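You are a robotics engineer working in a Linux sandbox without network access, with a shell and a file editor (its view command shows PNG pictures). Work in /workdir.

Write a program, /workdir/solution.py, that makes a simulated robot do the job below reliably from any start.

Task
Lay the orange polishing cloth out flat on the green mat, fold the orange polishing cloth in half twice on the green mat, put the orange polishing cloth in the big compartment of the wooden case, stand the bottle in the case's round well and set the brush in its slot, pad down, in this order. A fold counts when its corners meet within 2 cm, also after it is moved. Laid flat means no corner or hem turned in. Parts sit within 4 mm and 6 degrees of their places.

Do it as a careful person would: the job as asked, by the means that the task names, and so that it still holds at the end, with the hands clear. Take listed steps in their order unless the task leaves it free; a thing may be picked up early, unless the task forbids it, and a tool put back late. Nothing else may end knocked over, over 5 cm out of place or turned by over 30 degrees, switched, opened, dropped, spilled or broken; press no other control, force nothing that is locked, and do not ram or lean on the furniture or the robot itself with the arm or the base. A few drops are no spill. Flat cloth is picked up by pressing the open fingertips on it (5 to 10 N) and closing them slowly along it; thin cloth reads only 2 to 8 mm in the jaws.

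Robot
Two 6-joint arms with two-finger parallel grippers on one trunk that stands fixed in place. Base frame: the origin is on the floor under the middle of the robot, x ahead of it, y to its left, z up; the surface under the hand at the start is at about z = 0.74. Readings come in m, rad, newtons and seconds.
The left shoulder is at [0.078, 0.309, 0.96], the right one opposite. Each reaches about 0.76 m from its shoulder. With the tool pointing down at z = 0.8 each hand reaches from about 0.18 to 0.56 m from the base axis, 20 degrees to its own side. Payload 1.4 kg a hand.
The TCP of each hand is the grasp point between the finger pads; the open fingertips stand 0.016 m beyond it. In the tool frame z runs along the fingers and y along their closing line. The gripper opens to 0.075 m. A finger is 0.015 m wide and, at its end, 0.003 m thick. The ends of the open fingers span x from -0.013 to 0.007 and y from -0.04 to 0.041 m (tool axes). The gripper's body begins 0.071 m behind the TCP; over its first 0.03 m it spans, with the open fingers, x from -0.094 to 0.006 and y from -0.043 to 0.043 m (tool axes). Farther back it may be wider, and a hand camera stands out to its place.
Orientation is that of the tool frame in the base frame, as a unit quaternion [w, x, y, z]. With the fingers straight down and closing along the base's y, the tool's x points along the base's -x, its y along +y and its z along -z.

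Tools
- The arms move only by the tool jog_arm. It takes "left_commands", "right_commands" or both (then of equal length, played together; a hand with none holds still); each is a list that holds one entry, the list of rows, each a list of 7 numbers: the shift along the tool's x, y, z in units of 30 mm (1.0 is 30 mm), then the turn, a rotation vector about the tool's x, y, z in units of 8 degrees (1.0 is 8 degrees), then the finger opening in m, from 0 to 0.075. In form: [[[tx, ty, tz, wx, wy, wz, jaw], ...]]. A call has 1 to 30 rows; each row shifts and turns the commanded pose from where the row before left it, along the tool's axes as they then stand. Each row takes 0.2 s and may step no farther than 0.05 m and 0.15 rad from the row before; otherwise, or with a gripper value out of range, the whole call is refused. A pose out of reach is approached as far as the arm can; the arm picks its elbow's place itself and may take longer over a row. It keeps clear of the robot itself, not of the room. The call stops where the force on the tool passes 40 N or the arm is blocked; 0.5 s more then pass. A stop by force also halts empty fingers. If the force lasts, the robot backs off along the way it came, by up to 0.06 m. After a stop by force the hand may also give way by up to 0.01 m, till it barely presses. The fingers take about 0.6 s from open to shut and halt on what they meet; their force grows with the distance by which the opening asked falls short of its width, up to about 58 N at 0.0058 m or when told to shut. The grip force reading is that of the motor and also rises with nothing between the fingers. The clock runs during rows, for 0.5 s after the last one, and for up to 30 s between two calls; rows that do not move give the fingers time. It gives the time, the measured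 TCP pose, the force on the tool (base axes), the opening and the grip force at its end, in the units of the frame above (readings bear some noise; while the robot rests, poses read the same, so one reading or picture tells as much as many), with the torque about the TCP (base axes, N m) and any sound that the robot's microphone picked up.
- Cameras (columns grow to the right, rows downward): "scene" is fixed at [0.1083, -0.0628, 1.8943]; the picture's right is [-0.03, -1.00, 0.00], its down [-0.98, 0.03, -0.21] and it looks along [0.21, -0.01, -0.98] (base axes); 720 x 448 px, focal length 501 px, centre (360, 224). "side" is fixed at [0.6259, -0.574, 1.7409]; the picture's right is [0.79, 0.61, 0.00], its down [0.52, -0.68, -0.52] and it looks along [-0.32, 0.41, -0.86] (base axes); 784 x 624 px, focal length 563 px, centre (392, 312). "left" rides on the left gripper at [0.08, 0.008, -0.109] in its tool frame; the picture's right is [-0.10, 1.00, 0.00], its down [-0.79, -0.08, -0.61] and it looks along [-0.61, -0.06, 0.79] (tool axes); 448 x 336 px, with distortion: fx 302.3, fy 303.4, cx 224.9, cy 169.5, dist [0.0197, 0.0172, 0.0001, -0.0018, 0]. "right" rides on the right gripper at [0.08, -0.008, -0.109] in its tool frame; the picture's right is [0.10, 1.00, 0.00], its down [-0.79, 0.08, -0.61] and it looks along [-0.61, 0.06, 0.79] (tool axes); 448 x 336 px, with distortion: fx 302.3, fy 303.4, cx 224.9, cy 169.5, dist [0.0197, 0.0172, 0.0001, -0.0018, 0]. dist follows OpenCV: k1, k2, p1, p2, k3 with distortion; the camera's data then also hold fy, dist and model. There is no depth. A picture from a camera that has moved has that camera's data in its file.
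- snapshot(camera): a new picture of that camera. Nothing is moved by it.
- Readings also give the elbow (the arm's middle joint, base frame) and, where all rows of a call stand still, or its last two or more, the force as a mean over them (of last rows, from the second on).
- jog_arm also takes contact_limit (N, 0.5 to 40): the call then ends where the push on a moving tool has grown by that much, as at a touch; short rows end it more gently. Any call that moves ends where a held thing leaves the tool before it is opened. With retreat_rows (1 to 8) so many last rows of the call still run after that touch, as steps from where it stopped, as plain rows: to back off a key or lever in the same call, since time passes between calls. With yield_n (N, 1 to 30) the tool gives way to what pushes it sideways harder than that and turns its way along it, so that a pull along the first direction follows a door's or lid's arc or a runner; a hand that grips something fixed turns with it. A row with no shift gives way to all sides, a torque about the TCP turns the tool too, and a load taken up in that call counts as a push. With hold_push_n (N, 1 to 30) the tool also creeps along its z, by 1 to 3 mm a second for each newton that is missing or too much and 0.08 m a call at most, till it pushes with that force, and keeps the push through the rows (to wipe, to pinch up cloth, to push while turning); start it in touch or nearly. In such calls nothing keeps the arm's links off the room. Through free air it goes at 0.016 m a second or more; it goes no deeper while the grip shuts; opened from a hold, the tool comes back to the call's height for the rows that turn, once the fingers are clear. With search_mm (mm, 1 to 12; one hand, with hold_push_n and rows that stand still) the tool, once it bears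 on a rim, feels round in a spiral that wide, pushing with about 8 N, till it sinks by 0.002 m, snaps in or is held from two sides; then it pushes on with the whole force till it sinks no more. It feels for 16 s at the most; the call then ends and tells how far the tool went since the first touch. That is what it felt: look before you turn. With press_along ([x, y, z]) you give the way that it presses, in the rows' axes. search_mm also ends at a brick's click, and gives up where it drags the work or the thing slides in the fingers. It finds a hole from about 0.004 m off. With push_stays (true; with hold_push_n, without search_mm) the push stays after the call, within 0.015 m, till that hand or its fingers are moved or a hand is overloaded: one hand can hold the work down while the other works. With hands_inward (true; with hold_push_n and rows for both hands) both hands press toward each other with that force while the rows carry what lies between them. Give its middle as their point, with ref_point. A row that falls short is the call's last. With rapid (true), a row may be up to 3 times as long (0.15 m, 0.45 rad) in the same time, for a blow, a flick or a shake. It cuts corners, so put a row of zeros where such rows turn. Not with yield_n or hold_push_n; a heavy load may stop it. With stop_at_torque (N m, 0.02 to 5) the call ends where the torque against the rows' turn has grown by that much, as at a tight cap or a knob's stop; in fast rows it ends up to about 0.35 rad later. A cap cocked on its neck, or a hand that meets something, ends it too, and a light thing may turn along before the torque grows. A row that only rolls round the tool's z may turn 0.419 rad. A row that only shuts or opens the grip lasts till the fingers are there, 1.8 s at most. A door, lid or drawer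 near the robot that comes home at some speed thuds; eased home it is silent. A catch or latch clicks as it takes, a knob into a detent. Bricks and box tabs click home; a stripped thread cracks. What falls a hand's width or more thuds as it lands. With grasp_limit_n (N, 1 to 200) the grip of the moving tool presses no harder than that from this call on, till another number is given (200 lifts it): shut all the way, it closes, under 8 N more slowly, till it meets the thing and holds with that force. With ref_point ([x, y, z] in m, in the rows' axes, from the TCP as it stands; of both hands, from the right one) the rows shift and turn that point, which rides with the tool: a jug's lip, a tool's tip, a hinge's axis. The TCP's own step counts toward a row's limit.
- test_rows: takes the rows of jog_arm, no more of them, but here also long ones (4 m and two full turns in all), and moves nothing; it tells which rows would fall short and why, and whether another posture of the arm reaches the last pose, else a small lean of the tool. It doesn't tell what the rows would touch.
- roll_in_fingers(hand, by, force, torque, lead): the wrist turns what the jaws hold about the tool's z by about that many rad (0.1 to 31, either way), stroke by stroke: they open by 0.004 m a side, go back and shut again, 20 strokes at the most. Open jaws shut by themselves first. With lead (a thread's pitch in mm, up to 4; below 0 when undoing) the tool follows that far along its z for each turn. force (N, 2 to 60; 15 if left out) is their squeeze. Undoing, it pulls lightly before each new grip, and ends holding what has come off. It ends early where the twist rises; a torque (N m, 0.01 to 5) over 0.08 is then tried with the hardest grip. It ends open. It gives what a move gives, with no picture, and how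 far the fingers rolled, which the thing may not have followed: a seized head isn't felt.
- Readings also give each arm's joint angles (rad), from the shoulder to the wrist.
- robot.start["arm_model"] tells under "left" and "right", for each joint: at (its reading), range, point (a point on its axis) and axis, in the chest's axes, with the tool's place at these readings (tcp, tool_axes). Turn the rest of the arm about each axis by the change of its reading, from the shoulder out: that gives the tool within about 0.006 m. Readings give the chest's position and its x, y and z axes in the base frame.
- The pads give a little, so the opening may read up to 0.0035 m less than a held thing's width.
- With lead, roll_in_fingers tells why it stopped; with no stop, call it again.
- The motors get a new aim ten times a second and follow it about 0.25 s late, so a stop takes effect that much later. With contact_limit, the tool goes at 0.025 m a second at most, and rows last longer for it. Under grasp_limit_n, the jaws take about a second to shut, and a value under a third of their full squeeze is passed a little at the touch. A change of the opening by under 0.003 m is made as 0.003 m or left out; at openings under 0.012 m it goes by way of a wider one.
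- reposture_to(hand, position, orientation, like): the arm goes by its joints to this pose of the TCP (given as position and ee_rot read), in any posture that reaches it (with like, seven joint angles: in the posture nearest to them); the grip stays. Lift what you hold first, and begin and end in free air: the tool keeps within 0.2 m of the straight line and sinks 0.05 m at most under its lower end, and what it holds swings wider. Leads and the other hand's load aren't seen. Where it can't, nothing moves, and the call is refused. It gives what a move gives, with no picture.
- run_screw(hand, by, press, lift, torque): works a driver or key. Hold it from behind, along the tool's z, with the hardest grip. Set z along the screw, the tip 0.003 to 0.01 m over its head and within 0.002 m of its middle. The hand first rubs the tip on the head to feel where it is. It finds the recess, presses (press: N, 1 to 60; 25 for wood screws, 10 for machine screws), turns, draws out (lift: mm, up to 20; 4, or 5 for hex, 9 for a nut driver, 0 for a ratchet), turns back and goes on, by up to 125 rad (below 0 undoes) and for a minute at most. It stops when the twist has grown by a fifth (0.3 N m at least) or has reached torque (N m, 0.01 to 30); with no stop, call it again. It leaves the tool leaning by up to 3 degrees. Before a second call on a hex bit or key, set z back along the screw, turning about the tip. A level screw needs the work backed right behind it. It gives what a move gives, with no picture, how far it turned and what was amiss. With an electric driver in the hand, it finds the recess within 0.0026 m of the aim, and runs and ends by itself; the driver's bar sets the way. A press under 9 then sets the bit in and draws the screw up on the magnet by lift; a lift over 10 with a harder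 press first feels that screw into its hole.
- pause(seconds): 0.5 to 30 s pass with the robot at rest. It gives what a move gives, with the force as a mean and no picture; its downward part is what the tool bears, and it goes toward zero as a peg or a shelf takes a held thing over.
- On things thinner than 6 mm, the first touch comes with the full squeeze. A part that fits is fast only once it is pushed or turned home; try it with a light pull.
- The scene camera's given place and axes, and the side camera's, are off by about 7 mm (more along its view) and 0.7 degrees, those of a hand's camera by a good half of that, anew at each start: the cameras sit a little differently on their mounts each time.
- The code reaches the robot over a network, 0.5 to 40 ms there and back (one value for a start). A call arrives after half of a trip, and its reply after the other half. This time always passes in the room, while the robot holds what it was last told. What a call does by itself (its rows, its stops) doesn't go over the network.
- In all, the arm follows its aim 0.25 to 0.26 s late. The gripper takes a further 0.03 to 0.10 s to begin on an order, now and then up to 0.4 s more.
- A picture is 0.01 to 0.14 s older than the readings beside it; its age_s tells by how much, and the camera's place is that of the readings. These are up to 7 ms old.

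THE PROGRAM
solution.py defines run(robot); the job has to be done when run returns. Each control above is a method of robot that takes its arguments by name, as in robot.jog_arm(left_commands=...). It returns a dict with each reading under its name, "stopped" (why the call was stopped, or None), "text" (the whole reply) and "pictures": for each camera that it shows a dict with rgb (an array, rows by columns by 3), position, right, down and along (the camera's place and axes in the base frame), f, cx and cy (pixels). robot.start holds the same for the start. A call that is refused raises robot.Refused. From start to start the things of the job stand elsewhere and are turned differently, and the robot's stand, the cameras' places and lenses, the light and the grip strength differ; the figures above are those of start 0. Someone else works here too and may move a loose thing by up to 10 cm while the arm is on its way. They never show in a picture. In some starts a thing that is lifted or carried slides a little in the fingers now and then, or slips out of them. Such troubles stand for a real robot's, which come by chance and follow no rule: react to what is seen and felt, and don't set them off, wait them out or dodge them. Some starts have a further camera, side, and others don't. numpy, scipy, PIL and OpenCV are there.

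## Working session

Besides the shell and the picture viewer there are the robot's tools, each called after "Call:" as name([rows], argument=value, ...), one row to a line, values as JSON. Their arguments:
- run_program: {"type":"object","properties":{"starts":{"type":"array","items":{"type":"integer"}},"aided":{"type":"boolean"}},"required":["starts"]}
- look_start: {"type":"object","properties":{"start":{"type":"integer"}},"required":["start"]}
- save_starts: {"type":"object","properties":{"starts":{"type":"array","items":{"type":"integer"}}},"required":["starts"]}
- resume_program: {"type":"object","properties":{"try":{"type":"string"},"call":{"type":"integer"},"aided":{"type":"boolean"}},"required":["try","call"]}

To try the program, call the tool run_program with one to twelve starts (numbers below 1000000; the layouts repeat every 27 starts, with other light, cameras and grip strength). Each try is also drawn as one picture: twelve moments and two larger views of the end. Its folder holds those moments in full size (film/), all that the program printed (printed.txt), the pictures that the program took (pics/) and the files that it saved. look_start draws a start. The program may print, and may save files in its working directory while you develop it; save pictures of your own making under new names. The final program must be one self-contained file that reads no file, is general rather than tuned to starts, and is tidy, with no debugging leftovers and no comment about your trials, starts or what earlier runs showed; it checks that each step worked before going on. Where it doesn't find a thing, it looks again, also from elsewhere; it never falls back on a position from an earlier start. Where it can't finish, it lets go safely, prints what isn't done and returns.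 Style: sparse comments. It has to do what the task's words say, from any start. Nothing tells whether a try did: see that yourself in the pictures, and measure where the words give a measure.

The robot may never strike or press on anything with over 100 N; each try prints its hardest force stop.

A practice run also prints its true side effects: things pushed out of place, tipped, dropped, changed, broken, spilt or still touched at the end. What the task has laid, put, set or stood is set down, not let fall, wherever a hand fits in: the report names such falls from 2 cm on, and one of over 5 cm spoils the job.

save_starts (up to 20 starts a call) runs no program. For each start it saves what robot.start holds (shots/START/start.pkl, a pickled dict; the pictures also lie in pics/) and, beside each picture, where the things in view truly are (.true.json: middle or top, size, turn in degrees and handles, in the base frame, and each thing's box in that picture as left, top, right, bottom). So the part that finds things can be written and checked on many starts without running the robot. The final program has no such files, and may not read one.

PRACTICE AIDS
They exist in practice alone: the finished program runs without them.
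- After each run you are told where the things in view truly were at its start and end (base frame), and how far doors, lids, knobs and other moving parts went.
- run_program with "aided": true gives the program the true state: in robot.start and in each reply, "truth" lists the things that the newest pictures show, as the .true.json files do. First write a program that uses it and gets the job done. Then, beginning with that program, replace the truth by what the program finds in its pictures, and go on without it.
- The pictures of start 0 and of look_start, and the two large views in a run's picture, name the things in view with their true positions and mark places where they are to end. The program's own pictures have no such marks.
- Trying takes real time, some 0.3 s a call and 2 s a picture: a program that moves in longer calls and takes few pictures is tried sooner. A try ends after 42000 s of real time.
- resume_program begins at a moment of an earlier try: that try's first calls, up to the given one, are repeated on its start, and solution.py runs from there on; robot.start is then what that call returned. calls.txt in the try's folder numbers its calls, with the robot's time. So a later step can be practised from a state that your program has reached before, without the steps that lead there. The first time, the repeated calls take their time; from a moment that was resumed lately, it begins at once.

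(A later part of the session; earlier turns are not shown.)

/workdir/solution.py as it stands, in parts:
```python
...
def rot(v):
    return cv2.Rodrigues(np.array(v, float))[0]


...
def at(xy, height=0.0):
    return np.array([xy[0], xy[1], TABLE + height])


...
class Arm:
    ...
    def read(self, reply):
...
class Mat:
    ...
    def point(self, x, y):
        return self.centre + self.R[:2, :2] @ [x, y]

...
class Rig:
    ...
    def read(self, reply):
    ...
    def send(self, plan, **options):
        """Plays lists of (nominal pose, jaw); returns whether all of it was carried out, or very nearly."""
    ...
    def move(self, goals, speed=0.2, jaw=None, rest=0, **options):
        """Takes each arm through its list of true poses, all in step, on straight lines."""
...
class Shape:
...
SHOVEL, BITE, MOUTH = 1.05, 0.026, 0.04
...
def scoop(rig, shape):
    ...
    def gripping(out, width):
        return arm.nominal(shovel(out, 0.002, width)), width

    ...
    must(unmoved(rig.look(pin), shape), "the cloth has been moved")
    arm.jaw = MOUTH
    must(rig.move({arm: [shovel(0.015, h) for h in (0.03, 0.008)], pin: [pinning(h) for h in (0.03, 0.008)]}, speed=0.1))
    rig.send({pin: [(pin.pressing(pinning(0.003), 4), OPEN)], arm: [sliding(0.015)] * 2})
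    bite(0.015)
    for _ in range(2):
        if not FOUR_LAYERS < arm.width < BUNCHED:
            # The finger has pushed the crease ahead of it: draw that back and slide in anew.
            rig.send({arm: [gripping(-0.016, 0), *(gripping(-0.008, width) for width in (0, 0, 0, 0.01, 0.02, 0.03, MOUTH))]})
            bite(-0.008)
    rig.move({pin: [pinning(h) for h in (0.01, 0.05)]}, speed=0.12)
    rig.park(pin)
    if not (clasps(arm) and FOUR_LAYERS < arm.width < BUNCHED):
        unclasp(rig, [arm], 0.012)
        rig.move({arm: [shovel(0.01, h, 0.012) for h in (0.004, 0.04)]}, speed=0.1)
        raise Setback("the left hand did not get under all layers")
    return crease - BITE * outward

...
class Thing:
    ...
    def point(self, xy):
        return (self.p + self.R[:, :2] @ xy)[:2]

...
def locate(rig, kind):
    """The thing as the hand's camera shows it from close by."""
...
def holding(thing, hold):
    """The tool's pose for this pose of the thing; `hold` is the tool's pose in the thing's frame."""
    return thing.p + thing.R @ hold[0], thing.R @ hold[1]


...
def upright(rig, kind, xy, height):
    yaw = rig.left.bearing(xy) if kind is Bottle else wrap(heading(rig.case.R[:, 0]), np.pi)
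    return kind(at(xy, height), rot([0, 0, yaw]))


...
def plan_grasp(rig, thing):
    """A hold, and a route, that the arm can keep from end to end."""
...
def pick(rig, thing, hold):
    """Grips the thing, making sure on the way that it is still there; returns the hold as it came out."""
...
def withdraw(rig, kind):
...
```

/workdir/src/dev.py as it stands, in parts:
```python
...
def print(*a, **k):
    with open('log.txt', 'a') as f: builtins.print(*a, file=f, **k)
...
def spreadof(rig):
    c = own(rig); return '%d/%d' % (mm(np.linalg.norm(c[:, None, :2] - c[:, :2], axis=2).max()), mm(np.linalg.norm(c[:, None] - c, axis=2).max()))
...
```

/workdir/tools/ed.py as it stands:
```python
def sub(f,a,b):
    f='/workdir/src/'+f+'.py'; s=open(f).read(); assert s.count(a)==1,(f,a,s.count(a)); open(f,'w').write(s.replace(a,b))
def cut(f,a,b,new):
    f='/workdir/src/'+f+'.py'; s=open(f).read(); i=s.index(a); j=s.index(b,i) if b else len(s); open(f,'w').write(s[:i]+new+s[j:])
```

```bash
cd /workdir && cat src/g_stow.py src/h_run.py && cat src/exp110.py | head -40
```

```text
# ---------------------------------------------------------------- stowing the bottle and the brush

def inspect(rig, arm, point, height=0.15, slant=0.42):
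    """A picture from the hand, taken as steeply over the point as the arm can."""
    for tilt in np.arange(-0.1, 1.0, 0.05):
        R = tool(arm.bearing(point), tilt)
        sight, p = R @ unit([-slant, 0, 1]), point - R @ arm.lens
        pose = p + sight * (TABLE + height - (p + R @ POINT)[2]) / sight[2], R
        if arm.margin(pose) > 0.1 and clear(rig, pose):
            break
    rig.swing({arm: pose})
    return rig.look(arm)


def over_bay(rig, case):
    rig.left.jaw = OPEN
    return inspect(rig, rig.left, at(case.point(BAY), FLOOR), 0.24)


def vantages(rig):
    """Ever new sets of pictures: from the fixed cameras, then from the hand at several places."""
    for spot in (None, None, (0, 0.3), (0, 0.5), (0.15, 0.55), (0.15, 0.3), None):
        if spot is None:
            rig.park()
            yield rig.overview() + [rig.look(rig.left)]
        else:
            yield [inspect(rig, rig.left, at(rig.mat.point(*spot)), 0.22)]


def locate_case(rig):
    for views in vantages(rig):
        case = find_case(rig, views)
        if case and case.fit(over_bay(rig, case), 0.007, 0.02).score > 0.31:
            tell(rig, 'located', case)  # DEV
            rig.case, rig.obstacles = case, [(case.point(TRAY_CENTRE), np.abs(case.R[:2, :2]) @ TRAY_HALF, 0.035)]
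            rig.park()
            return views
    raise Failed("the case is not to be seen")


def locate(rig, kind):
    """The thing as the hand's camera shows it from close by."""
    find = find_bottle if kind is Bottle else find_brush
    for views in chain([locate_case(rig)], vantages(rig)):
        found = sorted((t for view in views for t in find(rig, view)), key=lambda t: -t.score - t.faintest)
        for thing in found[:2]:
            tell(rig, 'coarse', thing)  # DEV
            view = inspect(rig, rig.left, thing.p + thing.R[:, 2] * 0.03)
            thing.fit(view, 0.006, 0.06)
            tell(rig, 'close', thing, view)  # DEV
            if thing.shows(view) or thing.fit(view, 0.005, 0.1, 0.005, 0.12).shows(view):
                return thing
    raise Failed("the %s is not to be seen" % kind.name)


def settle(rig, arm, pose, within, **options):
    """Goes to the pose and makes up for what the soft joints leave."""
    if not rig.move({arm: pose}, rest=1, **options):
        return False
    for _ in range(4):
        (p, R), miss = arm.aim, pose[0] - arm.pose[0]
        if norm(miss * [1, 1, 0.4]) < within or norm(miss) > 0.008:
            break
        rig.move({arm: (p + 0.8 * miss, R)}, rest=1)
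    print('     settle', _, np.round((pose[0] - arm.pose[0]) * 1000, 1))  # DEV
    arrived = norm(pose[0] - arm.pose[0]) < 0.005
    arm.astray |= not arrived
    return arrived


def holding(thing, hold):
    """The tool's pose for this pose of the thing; `hold` is the tool's pose in the thing's frame."""
    return thing.p + thing.R @ hold[0], thing.R @ hold[1]


def hold_of(thing, pose):
    return thing.R.T @ (pose[0] - thing.p), thing.R.T @ pose[1]


def held(kind, hold, pose):
    R = pose[1] @ hold[1].T
    return kind(pose[0] - R @ hold[0], R)


def raised(pose, height):
    return pose[0] + UP * height, pose[1]


def upright(rig, kind, xy, height):
    yaw = rig.left.bearing(xy) if kind is Bottle else wrap(heading(rig.case.R[:, 0]), np.pi)
    return kind(at(xy, height), rot([0, 0, yaw]))


def berth(rig, kind, height=FLOOR):
    return upright(rig, kind, rig.case.point(WELL if kind is Bottle else SLOT), height)


def route(rig, thing, detour):
    """Poses on the way to the berth; the detour leads low round the case instead of over the cloth."""
    kind, (x, y) = type(thing), rig.case.local(thing.p)
    if detour and kind is Bottle and (y > 0.135 or x > 0.11):
        low = 0.022 if support(rig, thing.p) or y < 0.23 and x < 0.11 else 0.012
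        stops = [(x, y, low), (0.128, min(y, 0.25), low), (0.128, WELL[1], low), (0.128, WELL[1], 0.046)]
        stops = [upright(rig, kind, rig.case.point(stop[:2]), stop[2]) for stop in stops]
        return stops + [berth(rig, kind, 0.046)]
    return [kind(at(thing.p, 0.06), thing.R), berth(rig, kind, 0.06), berth(rig, kind, 0.046)]


def plan_grasp(rig, thing):
    """A hold, and a route, that the arm can keep from end to end."""
    arm, kind = rig.left, type(thing)
    ahead = way(arm.bearing(thing.p))
    if kind is Bottle:
        side = unit(np.cross(thing.R[:, 2], np.r_[ahead, 0]))
        thing.R = np.c_[np.cross(side, thing.R[:, 2]), side, thing.R[:, 2]]
    elif thing.R[:2, 0] @ ahead < 0:
        thing.R = thing.R @ rot([0, 0, np.pi])
    for detour, most in ((True, 0.75), (False, 1.0)):
        stops = route(rig, thing, detour)
        for tilt in np.arange(0.3, most, 0.05):
            hold = UP * kind.handle, tool(0, tilt)
            if min(arm.margin(holding(t, hold)) for t in [thing, berth(rig, kind), *stops]) > 0.13:
                print('   tilt', tilt, detour)  # DEV
                return hold, detour
    raise Failed("the %s is out of reach" % kind.name)


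def straddle(rig, arm, pose):
    """Lowers the fingers round the thing; where a wall is in their way, less open or less far."""
    if settle(rig, arm, pose, 0.0015, speed=0.06):
        return True
    if norm(arm.pose[0] - pose[0]) > 0.016 or not settle(rig, arm, raised(pose, 0.013), 0.0015, speed=0.06):
        return False
    rig.grip([arm], 0.036, 2)
    return any(settle(rig, arm, raised(pose, rise), 0.0015, speed=0.06) for rise in (0, 0.009))


def pick(rig, thing, hold):
    """Grips the thing, making sure on the way that it is still there; returns the hold as it came out."""
    arm = rig.left
    for back, go in ((0.075, rig.swing), (0.03, rig.move)):
        p, R = holding(thing, hold)
        go({arm: (p - R[:, 2] * back, R)}, jaw=thing.gap, rest=1)
        view = rig.look(arm)
        if not thing.refound(view, 0.004):
            return None
        tell(rig, 'near', thing, view)  # DEV
    if not straddle(rig, arm, holding(thing, hold)):
        return None
    rig.grip([arm], 0, 2, grasp_limit_n=25)
    print('   width', arm.width, arm.grip)  # DEV
    view = rig.look(arm)
    if not (0.026 < arm.width < 0.036 and thing.refound(view, 0.002)):
        return None
    tell(rig, 'gripped', thing, view)  # DEV
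    arm.holding = SOLID
    return hold_of(thing, arm.pose)


def review(rig, kind, hold):
    """Looks at the held thing over its berth: corrects the case's pose and returns the hold as it now is."""
    view = rig.look(rig.left)
    tell(rig, 'expected', held(kind, hold, view.tool))  # DEV
    near, far = (held(kind, hold, view.tool).fit(view, 0.001 * k, 0.01 * (kind is Brush), 0.004 * k, 0.03 * k)
                 for k in (1, 3))
    thing = far if far.score > near.score + 0.08 else near
    tell(rig, 'carried', thing, view)  # DEV
    view.hide(thing.p + thing.bulk @ thing.R.T)
    rig.case.fit(view, 0.003, 0.005)
    tell(rig, 'case', rig.case)  # DEV
    return hold_of(thing, view.tool) if thing.shows(view) and rig.case.score > 0.27 else None


def leaning(goal, shift, height, roll, pitch):
    """The thing over its berth, its toe dipped and shifted towards the nearest walls."""
    R = goal.R @ rot(goal.lean * [0, pitch, 0]) @ rot(goal.lean * [roll, 0, 0])
    toe = goal.p + goal.R @ (goal.toe - goal.play * shift) + UP * (goal.mouth - FLOOR + height)
    return type(goal)(toe - R @ goal.toe, R)


def insert(rig, kind, hold):
    """Dips one edge of the held thing into its berth, sets it against the wall, rights it and lets it down."""
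    arm, goal, depth = rig.left, berth(rig, kind), kind.mouth - FLOOR
    above, entered = (-1, 0.003, 1, 1, 0), (0, -0.01, 0, 0, 1.2)
    settle(rig, arm, holding(leaning(goal, *above[:4]), hold), 0.001, speed=0.08)
    slack = (arm.aim[0] - arm.pose[0]) * [1, 1, 0]

    def follow(*path):
        steps = []
        for *stage, push in np.vstack([np.linspace(a, b, 4)[1:] for a, b in zip(path, path[1:])]):
            p, R = holding(leaning(goal, *stage), hold)
            steps.append((arm.pressing((p + slack * stage[3], R), push, -hold[0] @ hold[1]), 0))
        rig.send({arm: steps + steps[-1:]})
        print('      path', np.round(1000 * (held(kind, hold, arm.pose).p - goal.p), 1), arm.force)  # DEV
        return held(kind, hold, arm.pose).p[2] - goal.p[2]

    return (follow(above, (-1, -0.005, 1, 1, 1.2), (0.75, -0.006, 1, 1, 1.2), (0.65, -0.007, 0, 1, 1.2),
                   (0.5, -0.009, 0, 0.3, 1.2), entered) < depth - 0.004
            and follow(entered, (-0.35, -depth - 0.004, 0, 0, 1.5)) < 0.004)


def withdraw(rig, kind):
    arm = rig.left
    arm.holding = 0.0
    rig.grip([arm], 0.041, 2, grasp_limit_n=200)
    rig.move({arm: raised(arm.pose, 0.03)}, speed=0.08)
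    here = tip(arm)
    rig.move({arm: reach(rig, arm, here[:2], 0.13, facing(arm.aim[1]), np.arccos(-arm.aim[1][2, 2]))}, jaw=kind.gap)


def is_stowed(rig, kind):
    view = inspect(rig, rig.left, berth(rig, kind, 0.04).p)
    thing = berth(rig, kind)
    thing.sunk = kind.mouth - FLOOR
    shown = thing.fit(view, 0.004, 0.03 * (kind is Brush)).shows(view)
    tell(rig, 'end', thing, view)  # DEV
    view.hide(thing.p + thing.bulk @ thing.R.T)
    rig.case.fit(view, 0.004, 0.01)
    tell(rig, 'case', rig.case)  # DEV
    goal = berth(rig, kind)
    print('      off', np.round(1000 * (thing.p - goal.p), 1))  # DEV
    return shown and norm(thing.p - goal.p) < 0.0035 and (kind is Bottle or norm(thing.R[:, 0] - goal.R[:, 0]) < 0.07)


def stow(rig, kind):
    arm = rig.left
    for _ in range(8):
        thing = locate(rig, kind)
        if norm(thing.p - berth(rig, kind).p) < 0.008 and is_stowed(rig, kind):
            return
        hold, detour = plan_grasp(rig, thing)
        try:
            hold = pick(rig, thing, hold)
            if hold:
                stops = route(rig, thing, detour)
                rig.move({arm: [holding(stop, hold) for stop in stops]}, speed=0.13, rest=1)
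                say(rig, 'over')  # DEV
                for _ in range(3):
                    seen = review(rig, kind, hold)
                    if seen and insert(rig, kind, seen):
                        break
                    rig.move({arm: holding(berth(rig, kind, 0.046), seen or hold)}, speed=0.08, rest=1)
                else:
                    back = [holding(stop, seen or hold) for stop in stops[::-1] + [thing]]
                    rig.move({arm: back}, speed=0.13, rest=1)
        except Setback:
            print('SLIPPED')  # DEV
            hold = None
        withdraw(rig, kind)
        if hold and is_stowed(rig, kind):
            say(rig, 'stowed')  # DEV
            return
    raise Failed("the %s would not go into its place" % kind.name)


# ---------------------------------------------------------------- the job

def job(rig):
    """Yields what is still to be done, before each step."""
    yield "the cloth, the bottle and the brush"
    rig.calibrate()
    locate_case(rig)
    say(rig, 'cal')  # DEV
    put_cloth_away(rig)
    yield "the bottle and the brush"
    stow(rig, Bottle)
    yield "the brush"
    stow(rig, Brush)
    yield "the bottle"
    if not is_stowed(rig, Bottle):
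        stow(rig, Bottle)
    yield "the cloth"
    must(in_bay(rig, on_case(rig)[1]), "it no longer lies folded in the case")


def run(robot):
    rig, left_over = Rig(robot), None
    try:
        for left_over in job(rig):
            pass
        print("The cloth, the bottle and the brush are in the case.")
    except (Failed, robot.Refused) as trouble:
        print("Not put away: %s (%s)." % (left_over, trouble))
    for finish in (put_down, put_down):
        with suppress(Failed, robot.Refused):
            return finish(rig)
def main(robot):
    global LIMIT
    LIMIT = 640
    rig = begin(robot); locate_case(rig)
    for attempt in range(9):
        LIMIT = 640
        try:
            shape = spread(rig, attempt > 0); say(rig, 'flat'); LIMIT = 820
            shape = advance(rig, fold_once, shape, FLAT, 0.012)
            shape = advance(rig, fold_twice, shape, STRIP, 0.016)
            is_square(rig, shape)
            shape = advance(rig, turn_square, shape, SQUARE, 0.03)
            locate_case(rig); tries = []
            def pack1(rig, shape):
                tries.append(1)
                if len(tries) == 3: turn_square(rig, shape); raise Setback('turned again')
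                pack(rig, shape)
            advance(rig, pack1, shape, SQUARE, 0.03)
            say(rig, 'PACKED %s %s' % (is_packed(rig), spreadof(rig)))
            c = own(rig)[:, :2].mean(0); c = c + 0.014 * unit(rig.case.point(BAY) - c)
            keep(rig, 'bay3', [inspect(rig, rig.left, at(c, FLOOR), 0.07, 0.48)], case=(rig.case.p, rig.case.R))
        except Setback as s: print('  again', s)
        if rig.robot.t > 480: break
        if not any(arm.holding for arm in rig.arms): fetch(rig)
```

```bash
cd /workdir && cat src/dev.py && cat tools/f12.sh
```

```text
# ---- DEV
import pickle, base64, time as _time
np.set_printoptions(precision=3, suppress=True, linewidth=170)
import builtins
def print(*a, **k):
    with open('log.txt', 'a') as f: builtins.print(*a, file=f, **k)
LIMIT = 600
class Spy:
    def __init__(s, robot):
        s.r = robot; s.start = robot.start; s.Refused = robot.Refused; s.truth = {}; s.n = 0; s.t = 0
        s.note(robot.start)
    def note(s, r):
        for x in r.get('truth', []): s.truth[x['name']] = x
        s.t = r.get('time', s.t)
    def __getattr__(s, k):
        def f(**kw):
            if s.t > LIMIT: raise Failed('dev limit')
            r = getattr(s.r, k)(**kw); s.n += 1; s.note(r)
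            if k == 'jog_arm':
                for l in r['text'].split('\n'):
                    if 'out of reach' in l: print('   !', s.n, l[:170])
                if r['stopped'] and 'contact_limit' not in kw: print('   ! stopped', s.n, r['stopped'][11:90], [f.name for f in __import__('traceback').extract_stack()][-5:-2], r['left_wrist_force'], r['right_wrist_force'], r['left_position'], r['right_position'])
            return r
        return f
def tru(rig, P):
    P = np.array(P, float); m = np.array(rig.robot.truth['green mat']['top'])
    P[..., :2] = (P[..., :2] - m[:2]) @ rig.mat.R[:2, :2].T + rig.mat.centre
    return P
def own(rig): return tru(rig, rig.robot.truth['orange polishing cloth']['own_corners'])
def mm(v): return np.round(np.asarray(v) * 1000).astype(int).tolist()
_states = {}
def checkpoint(rig, **extra):
    _states[rig.robot.n] = dict(mat=(rig.mat.centre, rig.mat.yaw), fixed=rig.fixed, wood=rig.wood, obstacles=rig.obstacles, case=rig.case and (rig.case.p, rig.case.R), extra=extra, truth=dict(rig.robot.truth),
        arms=[(a.error, a.command, a.jaw, a.holding, a.body) for a in rig.arms])
    pickle.dump(_states, open('state.pkl', 'wb'))
def say(rig, what, look=False, **extra):
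    if look: keep(rig, what, rig.overview()[::-1])
    checkpoint(rig, **extra)
    t = rig.robot.truth.get('orange polishing cloth')
    if t is None or what in ('over', 'stowed', 'cal'): print('[%d %.0fs] %s' % (rig.robot.n, rig.robot.t, what)); return
    print('[%d %.0fs] %s open %.2f top %d' % (rig.robot.n, rig.robot.t, what, t['lies_open'], 1000 * (t['top_z'] - TABLE)),
          str(mm(own(rig) - at(rig.mat.centre))).replace(' ', ''), 'w', mm([a.width * 10 for a in rig.arms]))
    if t['top_z'] < 0.7: raise Failed('fell')
def begin(robot):
    rig = Rig(Spy(robot))
    if RESUME:
        now = np.r_[rig.left.reading[0], rig.right.reading[0]]
        def off(z):
            a, b = z[1]['truth'].get('orange polishing cloth'), rig.robot.truth.get('orange polishing cloth')
            return norm(np.r_[z[1]['arms'][0][1][0], z[1]['arms'][1][1][0]] - now) + (norm(np.array(a['own_corners']) - b['own_corners']) if b else 0)
        n, s = min(pickle.loads(base64.b64decode(RESUME)), key=off)
        if 'orange polishing cloth' not in rig.robot.truth:
            rig.robot.snapshot(camera='scene'); n, s = min(pickle.loads(base64.b64decode(RESUME)), key=off); n += 1
        rig.mat = Mat(*s['mat']); rig.fixed = s['fixed']; rig.robot.n = n
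        rig.robot.truth = {**s['truth'], **rig.robot.truth}
        for a, z in zip(rig.arms, s['arms']): a.error, a.command, a.jaw, a.holding, a.body = z
        for a in rig.arms: a.error = np.r_[a.error, 0, 0, 0][:20]; a.holding *= not (a.holding < 0.001 and a.width > 0.015)
        rig.wood, rig.obstacles = s['wood'], s['obstacles']
        rig.order = s.get('order', [0, 1, 2, 3]); rig.extra = s['extra']; rig.edge = -0.185
        if s.get('case'): rig.case = Case(*s['case'])
        if not any(a.holding for a in rig.arms) and all(tip(a)[2] > 0.15 for a in rig.arms):
            for a in rig.arms: a.astray = True; a.command = a.nominal(rig.home(a))
            rig.park()
    else:
        rig.calibrate(); say(rig, 'cal')
    return rig
real_run = run
def spreadof(rig):
    c = own(rig); return '%d/%d' % (mm(np.linalg.norm(c[:, None, :2] - c[:, :2], axis=2).max()), mm(np.linalg.norm(c[:, None] - c, axis=2).max()))
def run(robot):
    try: main(robot)
    except Exception:
        import traceback; print('EXC', traceback.format_exc().strip().split('\n')[-1], [(f.name, f.lineno) for f in traceback.extract_tb(__import__('sys').exc_info()[2])][1:-2])
_data = []; _moved = []
def keep(rig, label, views, **extra):
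    t = rig.robot.truth.get('orange polishing cloth')
    _data.append(dict(label=label, n=rig.robot.n, views=[dict(v.__dict__) for v in views], mat=(rig.mat.centre, rig.mat.yaw), own=own(rig) if t else None,
                      truth=dict(rig.robot.truth), tips=[tip(a) if a.holding else None for a in rig.arms], **extra))
    pickle.dump(_data[-1], open('d%03d.pkl' % len(_data), 'wb'))
def tell(rig, what, thing, view=None):
    name = {'Bottle': 'cleaner bottle', 'Brush': 'record brush', 'Case': 'wooden case'}[type(thing).__name__]
    t = rig.robot.truth.get(name)
    if view is not None: keep(rig, what, [view], thing=(type(thing).__name__, thing.p, thing.R))
    if t is None: print('  [%d] %s %s' % (rig.robot.n, what, name), mm(thing.p), 's%.2f' % thing.score); return
    c = thing.p + thing.R[:, 2] * {'Bottle': 0.049, 'Brush': 0.015, 'Case': 0.018}[type(thing).__name__]
    T = tru(rig, t['centre'])
    cs = rig.robot.truth.get('wooden case')
    print('  [%d] %-9s %-6s err %s s%.2f tilt %.1f/%s yaw %.1f/%s' % (rig.robot.n, what, name.split()[-1], np.round((c - T) * 1000, 1), thing.score, np.degrees(np.arccos(min(1, thing.R[2, 2]))), t['tilt'],
          np.degrees(heading(thing.R[:, 0]) - rig.mat.yaw), t['yaw'] + 90), 'in case', mm(np.array(t['centre']) - [*cs['centre'][:2], TABLE]) if cs else '')
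def shot(rig, arm, label): keep(rig, label, [rig.look(arm)])
def all3(rig, label, third='side'):
    for cam in (rig.left, rig.right, third if third in rig.fixed else 'scene'): shot(rig, cam, label)
def closeups(rig, what):
    rig.park(); views = rig.overview()[::-1]
    c = at(tru(rig, rig.robot.truth['orange polishing cloth']['centre']))
    keep(rig, what, views + [inspect(rig, rig.left, c, 0.17)])
    rig.park(); say(rig, what)

def rel(rig, name, yaw, cam=None):
    shot(rig, cam or rig.right, 'f'); checkpoint(rig); c = own(rig); Rz = rot([0, 0, yaw])
    c = c[getattr(rig, 'order', [0, 1, 2, 3])]
    print('  [%d] %-6s' % (rig.robot.n, name), spreadof(rig), str(mm(((c[1:] - c[0]) @ Rz))).replace(' ', ''), 'b', mm([*rig.mat.local(c[0]), c[0, 2] - TABLE]))
def ordered(rig):
    c = rig.mat.local(own(rig)); c -= c.mean(0)
    rig.order = [int(np.argmax(c @ k)) for k in ((1, 1), (-1, 1), (-1, -1), (1, -1))]
def gauge(rig, what):
    if not rig.robot.truth: return
    rig.robot.snapshot(camera='side' if 'side' in rig.fixed else 'scene'); c = own(rig)
    print('   gauge', what, '%d' % (100 * np.linalg.norm(c[:, None] - c, axis=2).sum() / 2 / 1.708), 'low', mm(c[:, 2].min() - TABLE))
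for d in /workdir/runs/$1; do echo == ${d##*/}; grep -E "\] flat|free1|    in |clamp|up w|free2|   over|gaps|wedged|\] bay|setback [ftp]|EXC|anew|inbay|square|flap [1-9]|stowed|Not put|are in the|SLIP|stopped" $d/log.txt | sed -e 's/ open .*//; s/ b \[.*//; s/  */ /g; s/^ \[[0-9]*\]//; s/setback fold_twice the right hand.*/MISS/; s/setback pack the left.*/MISS/; s/Spreading the cloth anew: the/\nANEW/; s/ in \([0-9]*\) .*/ in\1/; s/clamp w /w/; s/ up w [0-9]*\( [0-9.]*\).*/\1/; s/free1 [0-9/]*/f1/; s/ true .*//; s/! stopped \([0-9]*\).*left the tool.*/slip/; s/\(stopped.\{50\}\).*/\1/' | tr '\n' '|' | sed 's/|ANEW/\n ANEW/g'; echo; done
```

```bash
cd /workdir && sed -n 95,160p src/f_things.py && grep -n "^BAY\|^WELL\|^FLOOR\|TRAY_HALF *=\|BAY,\|SLOT" src/f_things.py | head
```

```text
        return np.median(view.sample(chroma(view.rgb) - view.wood, (self.p + points @ self.R.T)[None])[0], 0)


class Case(Thing):
    spacing = 0.004

    def contrast(self, step):
        return np.maximum(step @ [-0.6, -0.3, -0.7], 0)

    def edges(self, eye):
        bay, floor = (segments(frame((0.083, 0.083), z, BAY)) for z in (RIM, FLOOR))
        top, foot = (segments(frame((0.091, 0.121), z)) for z in (RIM, TRAY))
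        small = frame((0.083, 0.0275), RIM, (0, WELL[1])), frame((0.049, 0.016), FRAME, SLOT), circle(0.0177, RIM, WELL)
        return np.vstack([bay, turned_to(floor, eye, 1), turned_to(top, eye, 1), turned_to(foot, eye, -1),
                          *map(segments, small)])


class Bottle(Thing):
    name, handle, gap, mouth = "bottle", 0.058, OPEN, RIM
    toe, lean, play = np.array([-0.017, 0, 0]), np.array([0, -0.2, 0]), np.array([0.0032, 0, 0])
    body = np.vstack([circle(r, z) for r, z in ((0.0145, 0), (0.01675, 0.002), (0.01675, 0.0667), (0.0095, 0.0775))])
    cap = np.vstack([circle(0.01025, 0.0775), circle(0.01025, 0.0985)])
    bulk = np.vstack([body, cap])

    def edges(self, eye):
        rings = np.vstack([segments(circle(0.017, z)) for z in (0.0156, 0.0512, 0.059)])
        in_sight = (rings[:, 0, :2] * (eye - rings[:, 0])[:, :2]).sum(1) > 0
        return np.vstack([silhouette(self.body, eye), silhouette(self.cap, eye), rings[in_sight]])

    def shows(self, view):
        band = circle(0.017, 0.055)
        band = band[(band[:, :2] * unit((view.pos - self.p) @ self.R)[:2]).sum(1).argsort()[-7:]]
        print('      band', self.colour(view, band), '%.2f %.2f' % (self.score, self.faintest))  # DEV
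        return self.score > 0.47 and self.colour(view, band)[1] < (-0.4 if self.faintest > 0.27 else -0.7)


class Brush(Thing):
    name, handle, gap, mouth = "brush", 0.029, 0.05, FRAME
    toe, lean, play = np.array([-0.048, -0.015, 0]), np.array([0.2, -0.2, 0]), np.array([0.006, 0.0035, 0])
    bulk = np.vstack([frame(half, z) for half, z in (
        ((0.048, 0.015), 0), ((0.0465, 0.015), 0.026), ((0.0465, 0.0124), 0.029), ((0.044, 0.01), 0.0302))])

    def edges(self, eye):
        return np.vstack([silhouette(self.bulk, eye), turned_to(segments(frame((0.0475, 0.0143), 0.006)), eye, -1)])

    def shows(self, view):
        red, yellow, light = self.colour(view, np.linspace((-0.04, 0, 0.03), (0.04, 0, 0.03), 9))
        print('      back %.2f %.2f %.2f  %.2f %.2f' % (red, yellow, light, self.score, self.faintest))  # DEV
        return self.score > 0.5 and self.faintest > 0.25 and abs(red - 0.3 * yellow) < 0.12 and yellow > -0.2


def patches(grid, mask, size, rim, count):
    """The likeliest places and yaws of a rectangle that is filled by the mask and stands apart from the rest of it."""
    kernel = Grid((0, 0), int((norm(size) / 2 + rim) / grid.step + 1) * grid.step, grid.step)
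    yaws, scores = np.arange(-np.pi / 2, np.pi / 2, np.pi / 36), []
    for yaw in yaws:
        over = (np.abs(kernel.xy @ rot([0, 0, yaw])[:2, :2]) - np.array(size) / 2).max(-1)
        inner, outer = over < 0, (over > 0) & (over < rim)
        scores.append(cv2.filter2D(mask.astype(np.float32), -1, inner / inner.sum() - outer / outer.sum()))
    best = np.max(scores, 0)
    peaks = np.argwhere((best == ndi.maximum_filter(best, 9)) & (best > 0))
    peaks = sorted(map(tuple, peaks), key=lambda c: -best[c])[:count]
    return [(grid.xy[c], yaws[np.argmax([s[c] for s in scores])], best[c]) for c in peaks]


def plan_view(rig, view, height):
6:WELL, SLOT, BAY = np.array([0.0555, -0.0855]), np.array([-0.0275, -0.0855]), np.array([0.0, 0.03])
7:TRAY_CENTRE, TRAY_HALF = np.array([0.0, 0.042]), np.array([0.0975, 0.1675])
107:        small = frame((0.083, 0.0275), RIM, (0, WELL[1])), frame((0.049, 0.016), FRAME, SLOT), circle(0.0177, RIM, WELL)
168:    if norm(local - WELL) < 0.006 or (np.abs(local - SLOT) < 0.006).all() or (np.abs(local - BAY) < 0.075).all():
```

```bash
cd /workdir && cp -r src src_bak_269 && python3 - <<'E'
exec(open('tools/ed.py').read())
sub('e_fold', """            rig.send({arm: [gripping(-0.016, 0), *(gripping(-0.008, width) for width in (0, 0, 0, 0.01, 0.02, 0.03, MOUTH))]})
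""", """            widths = 0, 0, 0, 0.01, 0.02, 0.03, MOUTH
            rig.send({arm: [gripping(-0.016, 0), *(gripping(-0.008, width) for width in widths)]})
""")
E
cat > src/exp113.py <<'E'
real_stow = stow
def stow(rig, kind):
    if kind is Brush and rig.robot.t < 1080:
        print('inbay before test', spreadof(rig))
        arm = rig.left
        x, y, turn = [(-0.03, -0.029, 0), (0.0, -0.033, 0), (0.02, -0.018, 0.25)][int(rig.mat.centre[0] * 1e5) % 3]
        thing = locate(rig, kind); hold, detour = plan_grasp(rig, thing)
        try:
            hold = pick(rig, thing, hold)
            if hold:
                stops = [upright(rig, kind, rig.case.point((x, y)), h) for h in (0.06, 0.03, 0.017)]
                for s in stops: s.R = s.R @ rot([0, 0, turn])
                rig.move({arm: [holding(s, hold) for s in [kind(at(thing.p, 0.06), thing.R)] + stops]}, speed=0.1, rest=1)
                print('inbay test placed', x, y, turn)
        except Setback: print('SLIPPED in test')
        withdraw(rig, kind)
    real_stow(rig, kind)
    print('inbay after', kind.name, spreadof(rig))
def main(robot):
    global LIMIT
    LIMIT = 1200
    real_run(Spy(robot))
E
python3 tools/build.py ALL exp113 && python3 -c "import ast;ast.parse(open('solution.py').read())"
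```

```text
TWICE stow
```

```bash
cd /workdir && grep -c "inbay test placed" solution.py; grep -n "^real_stow\|^def stow\|^real_run" solution.py
```

```text
1
2381:def stow(rig, kind):
2511:real_run = run
2554:real_stow = stow
2555:def stow(rig, kind):
```

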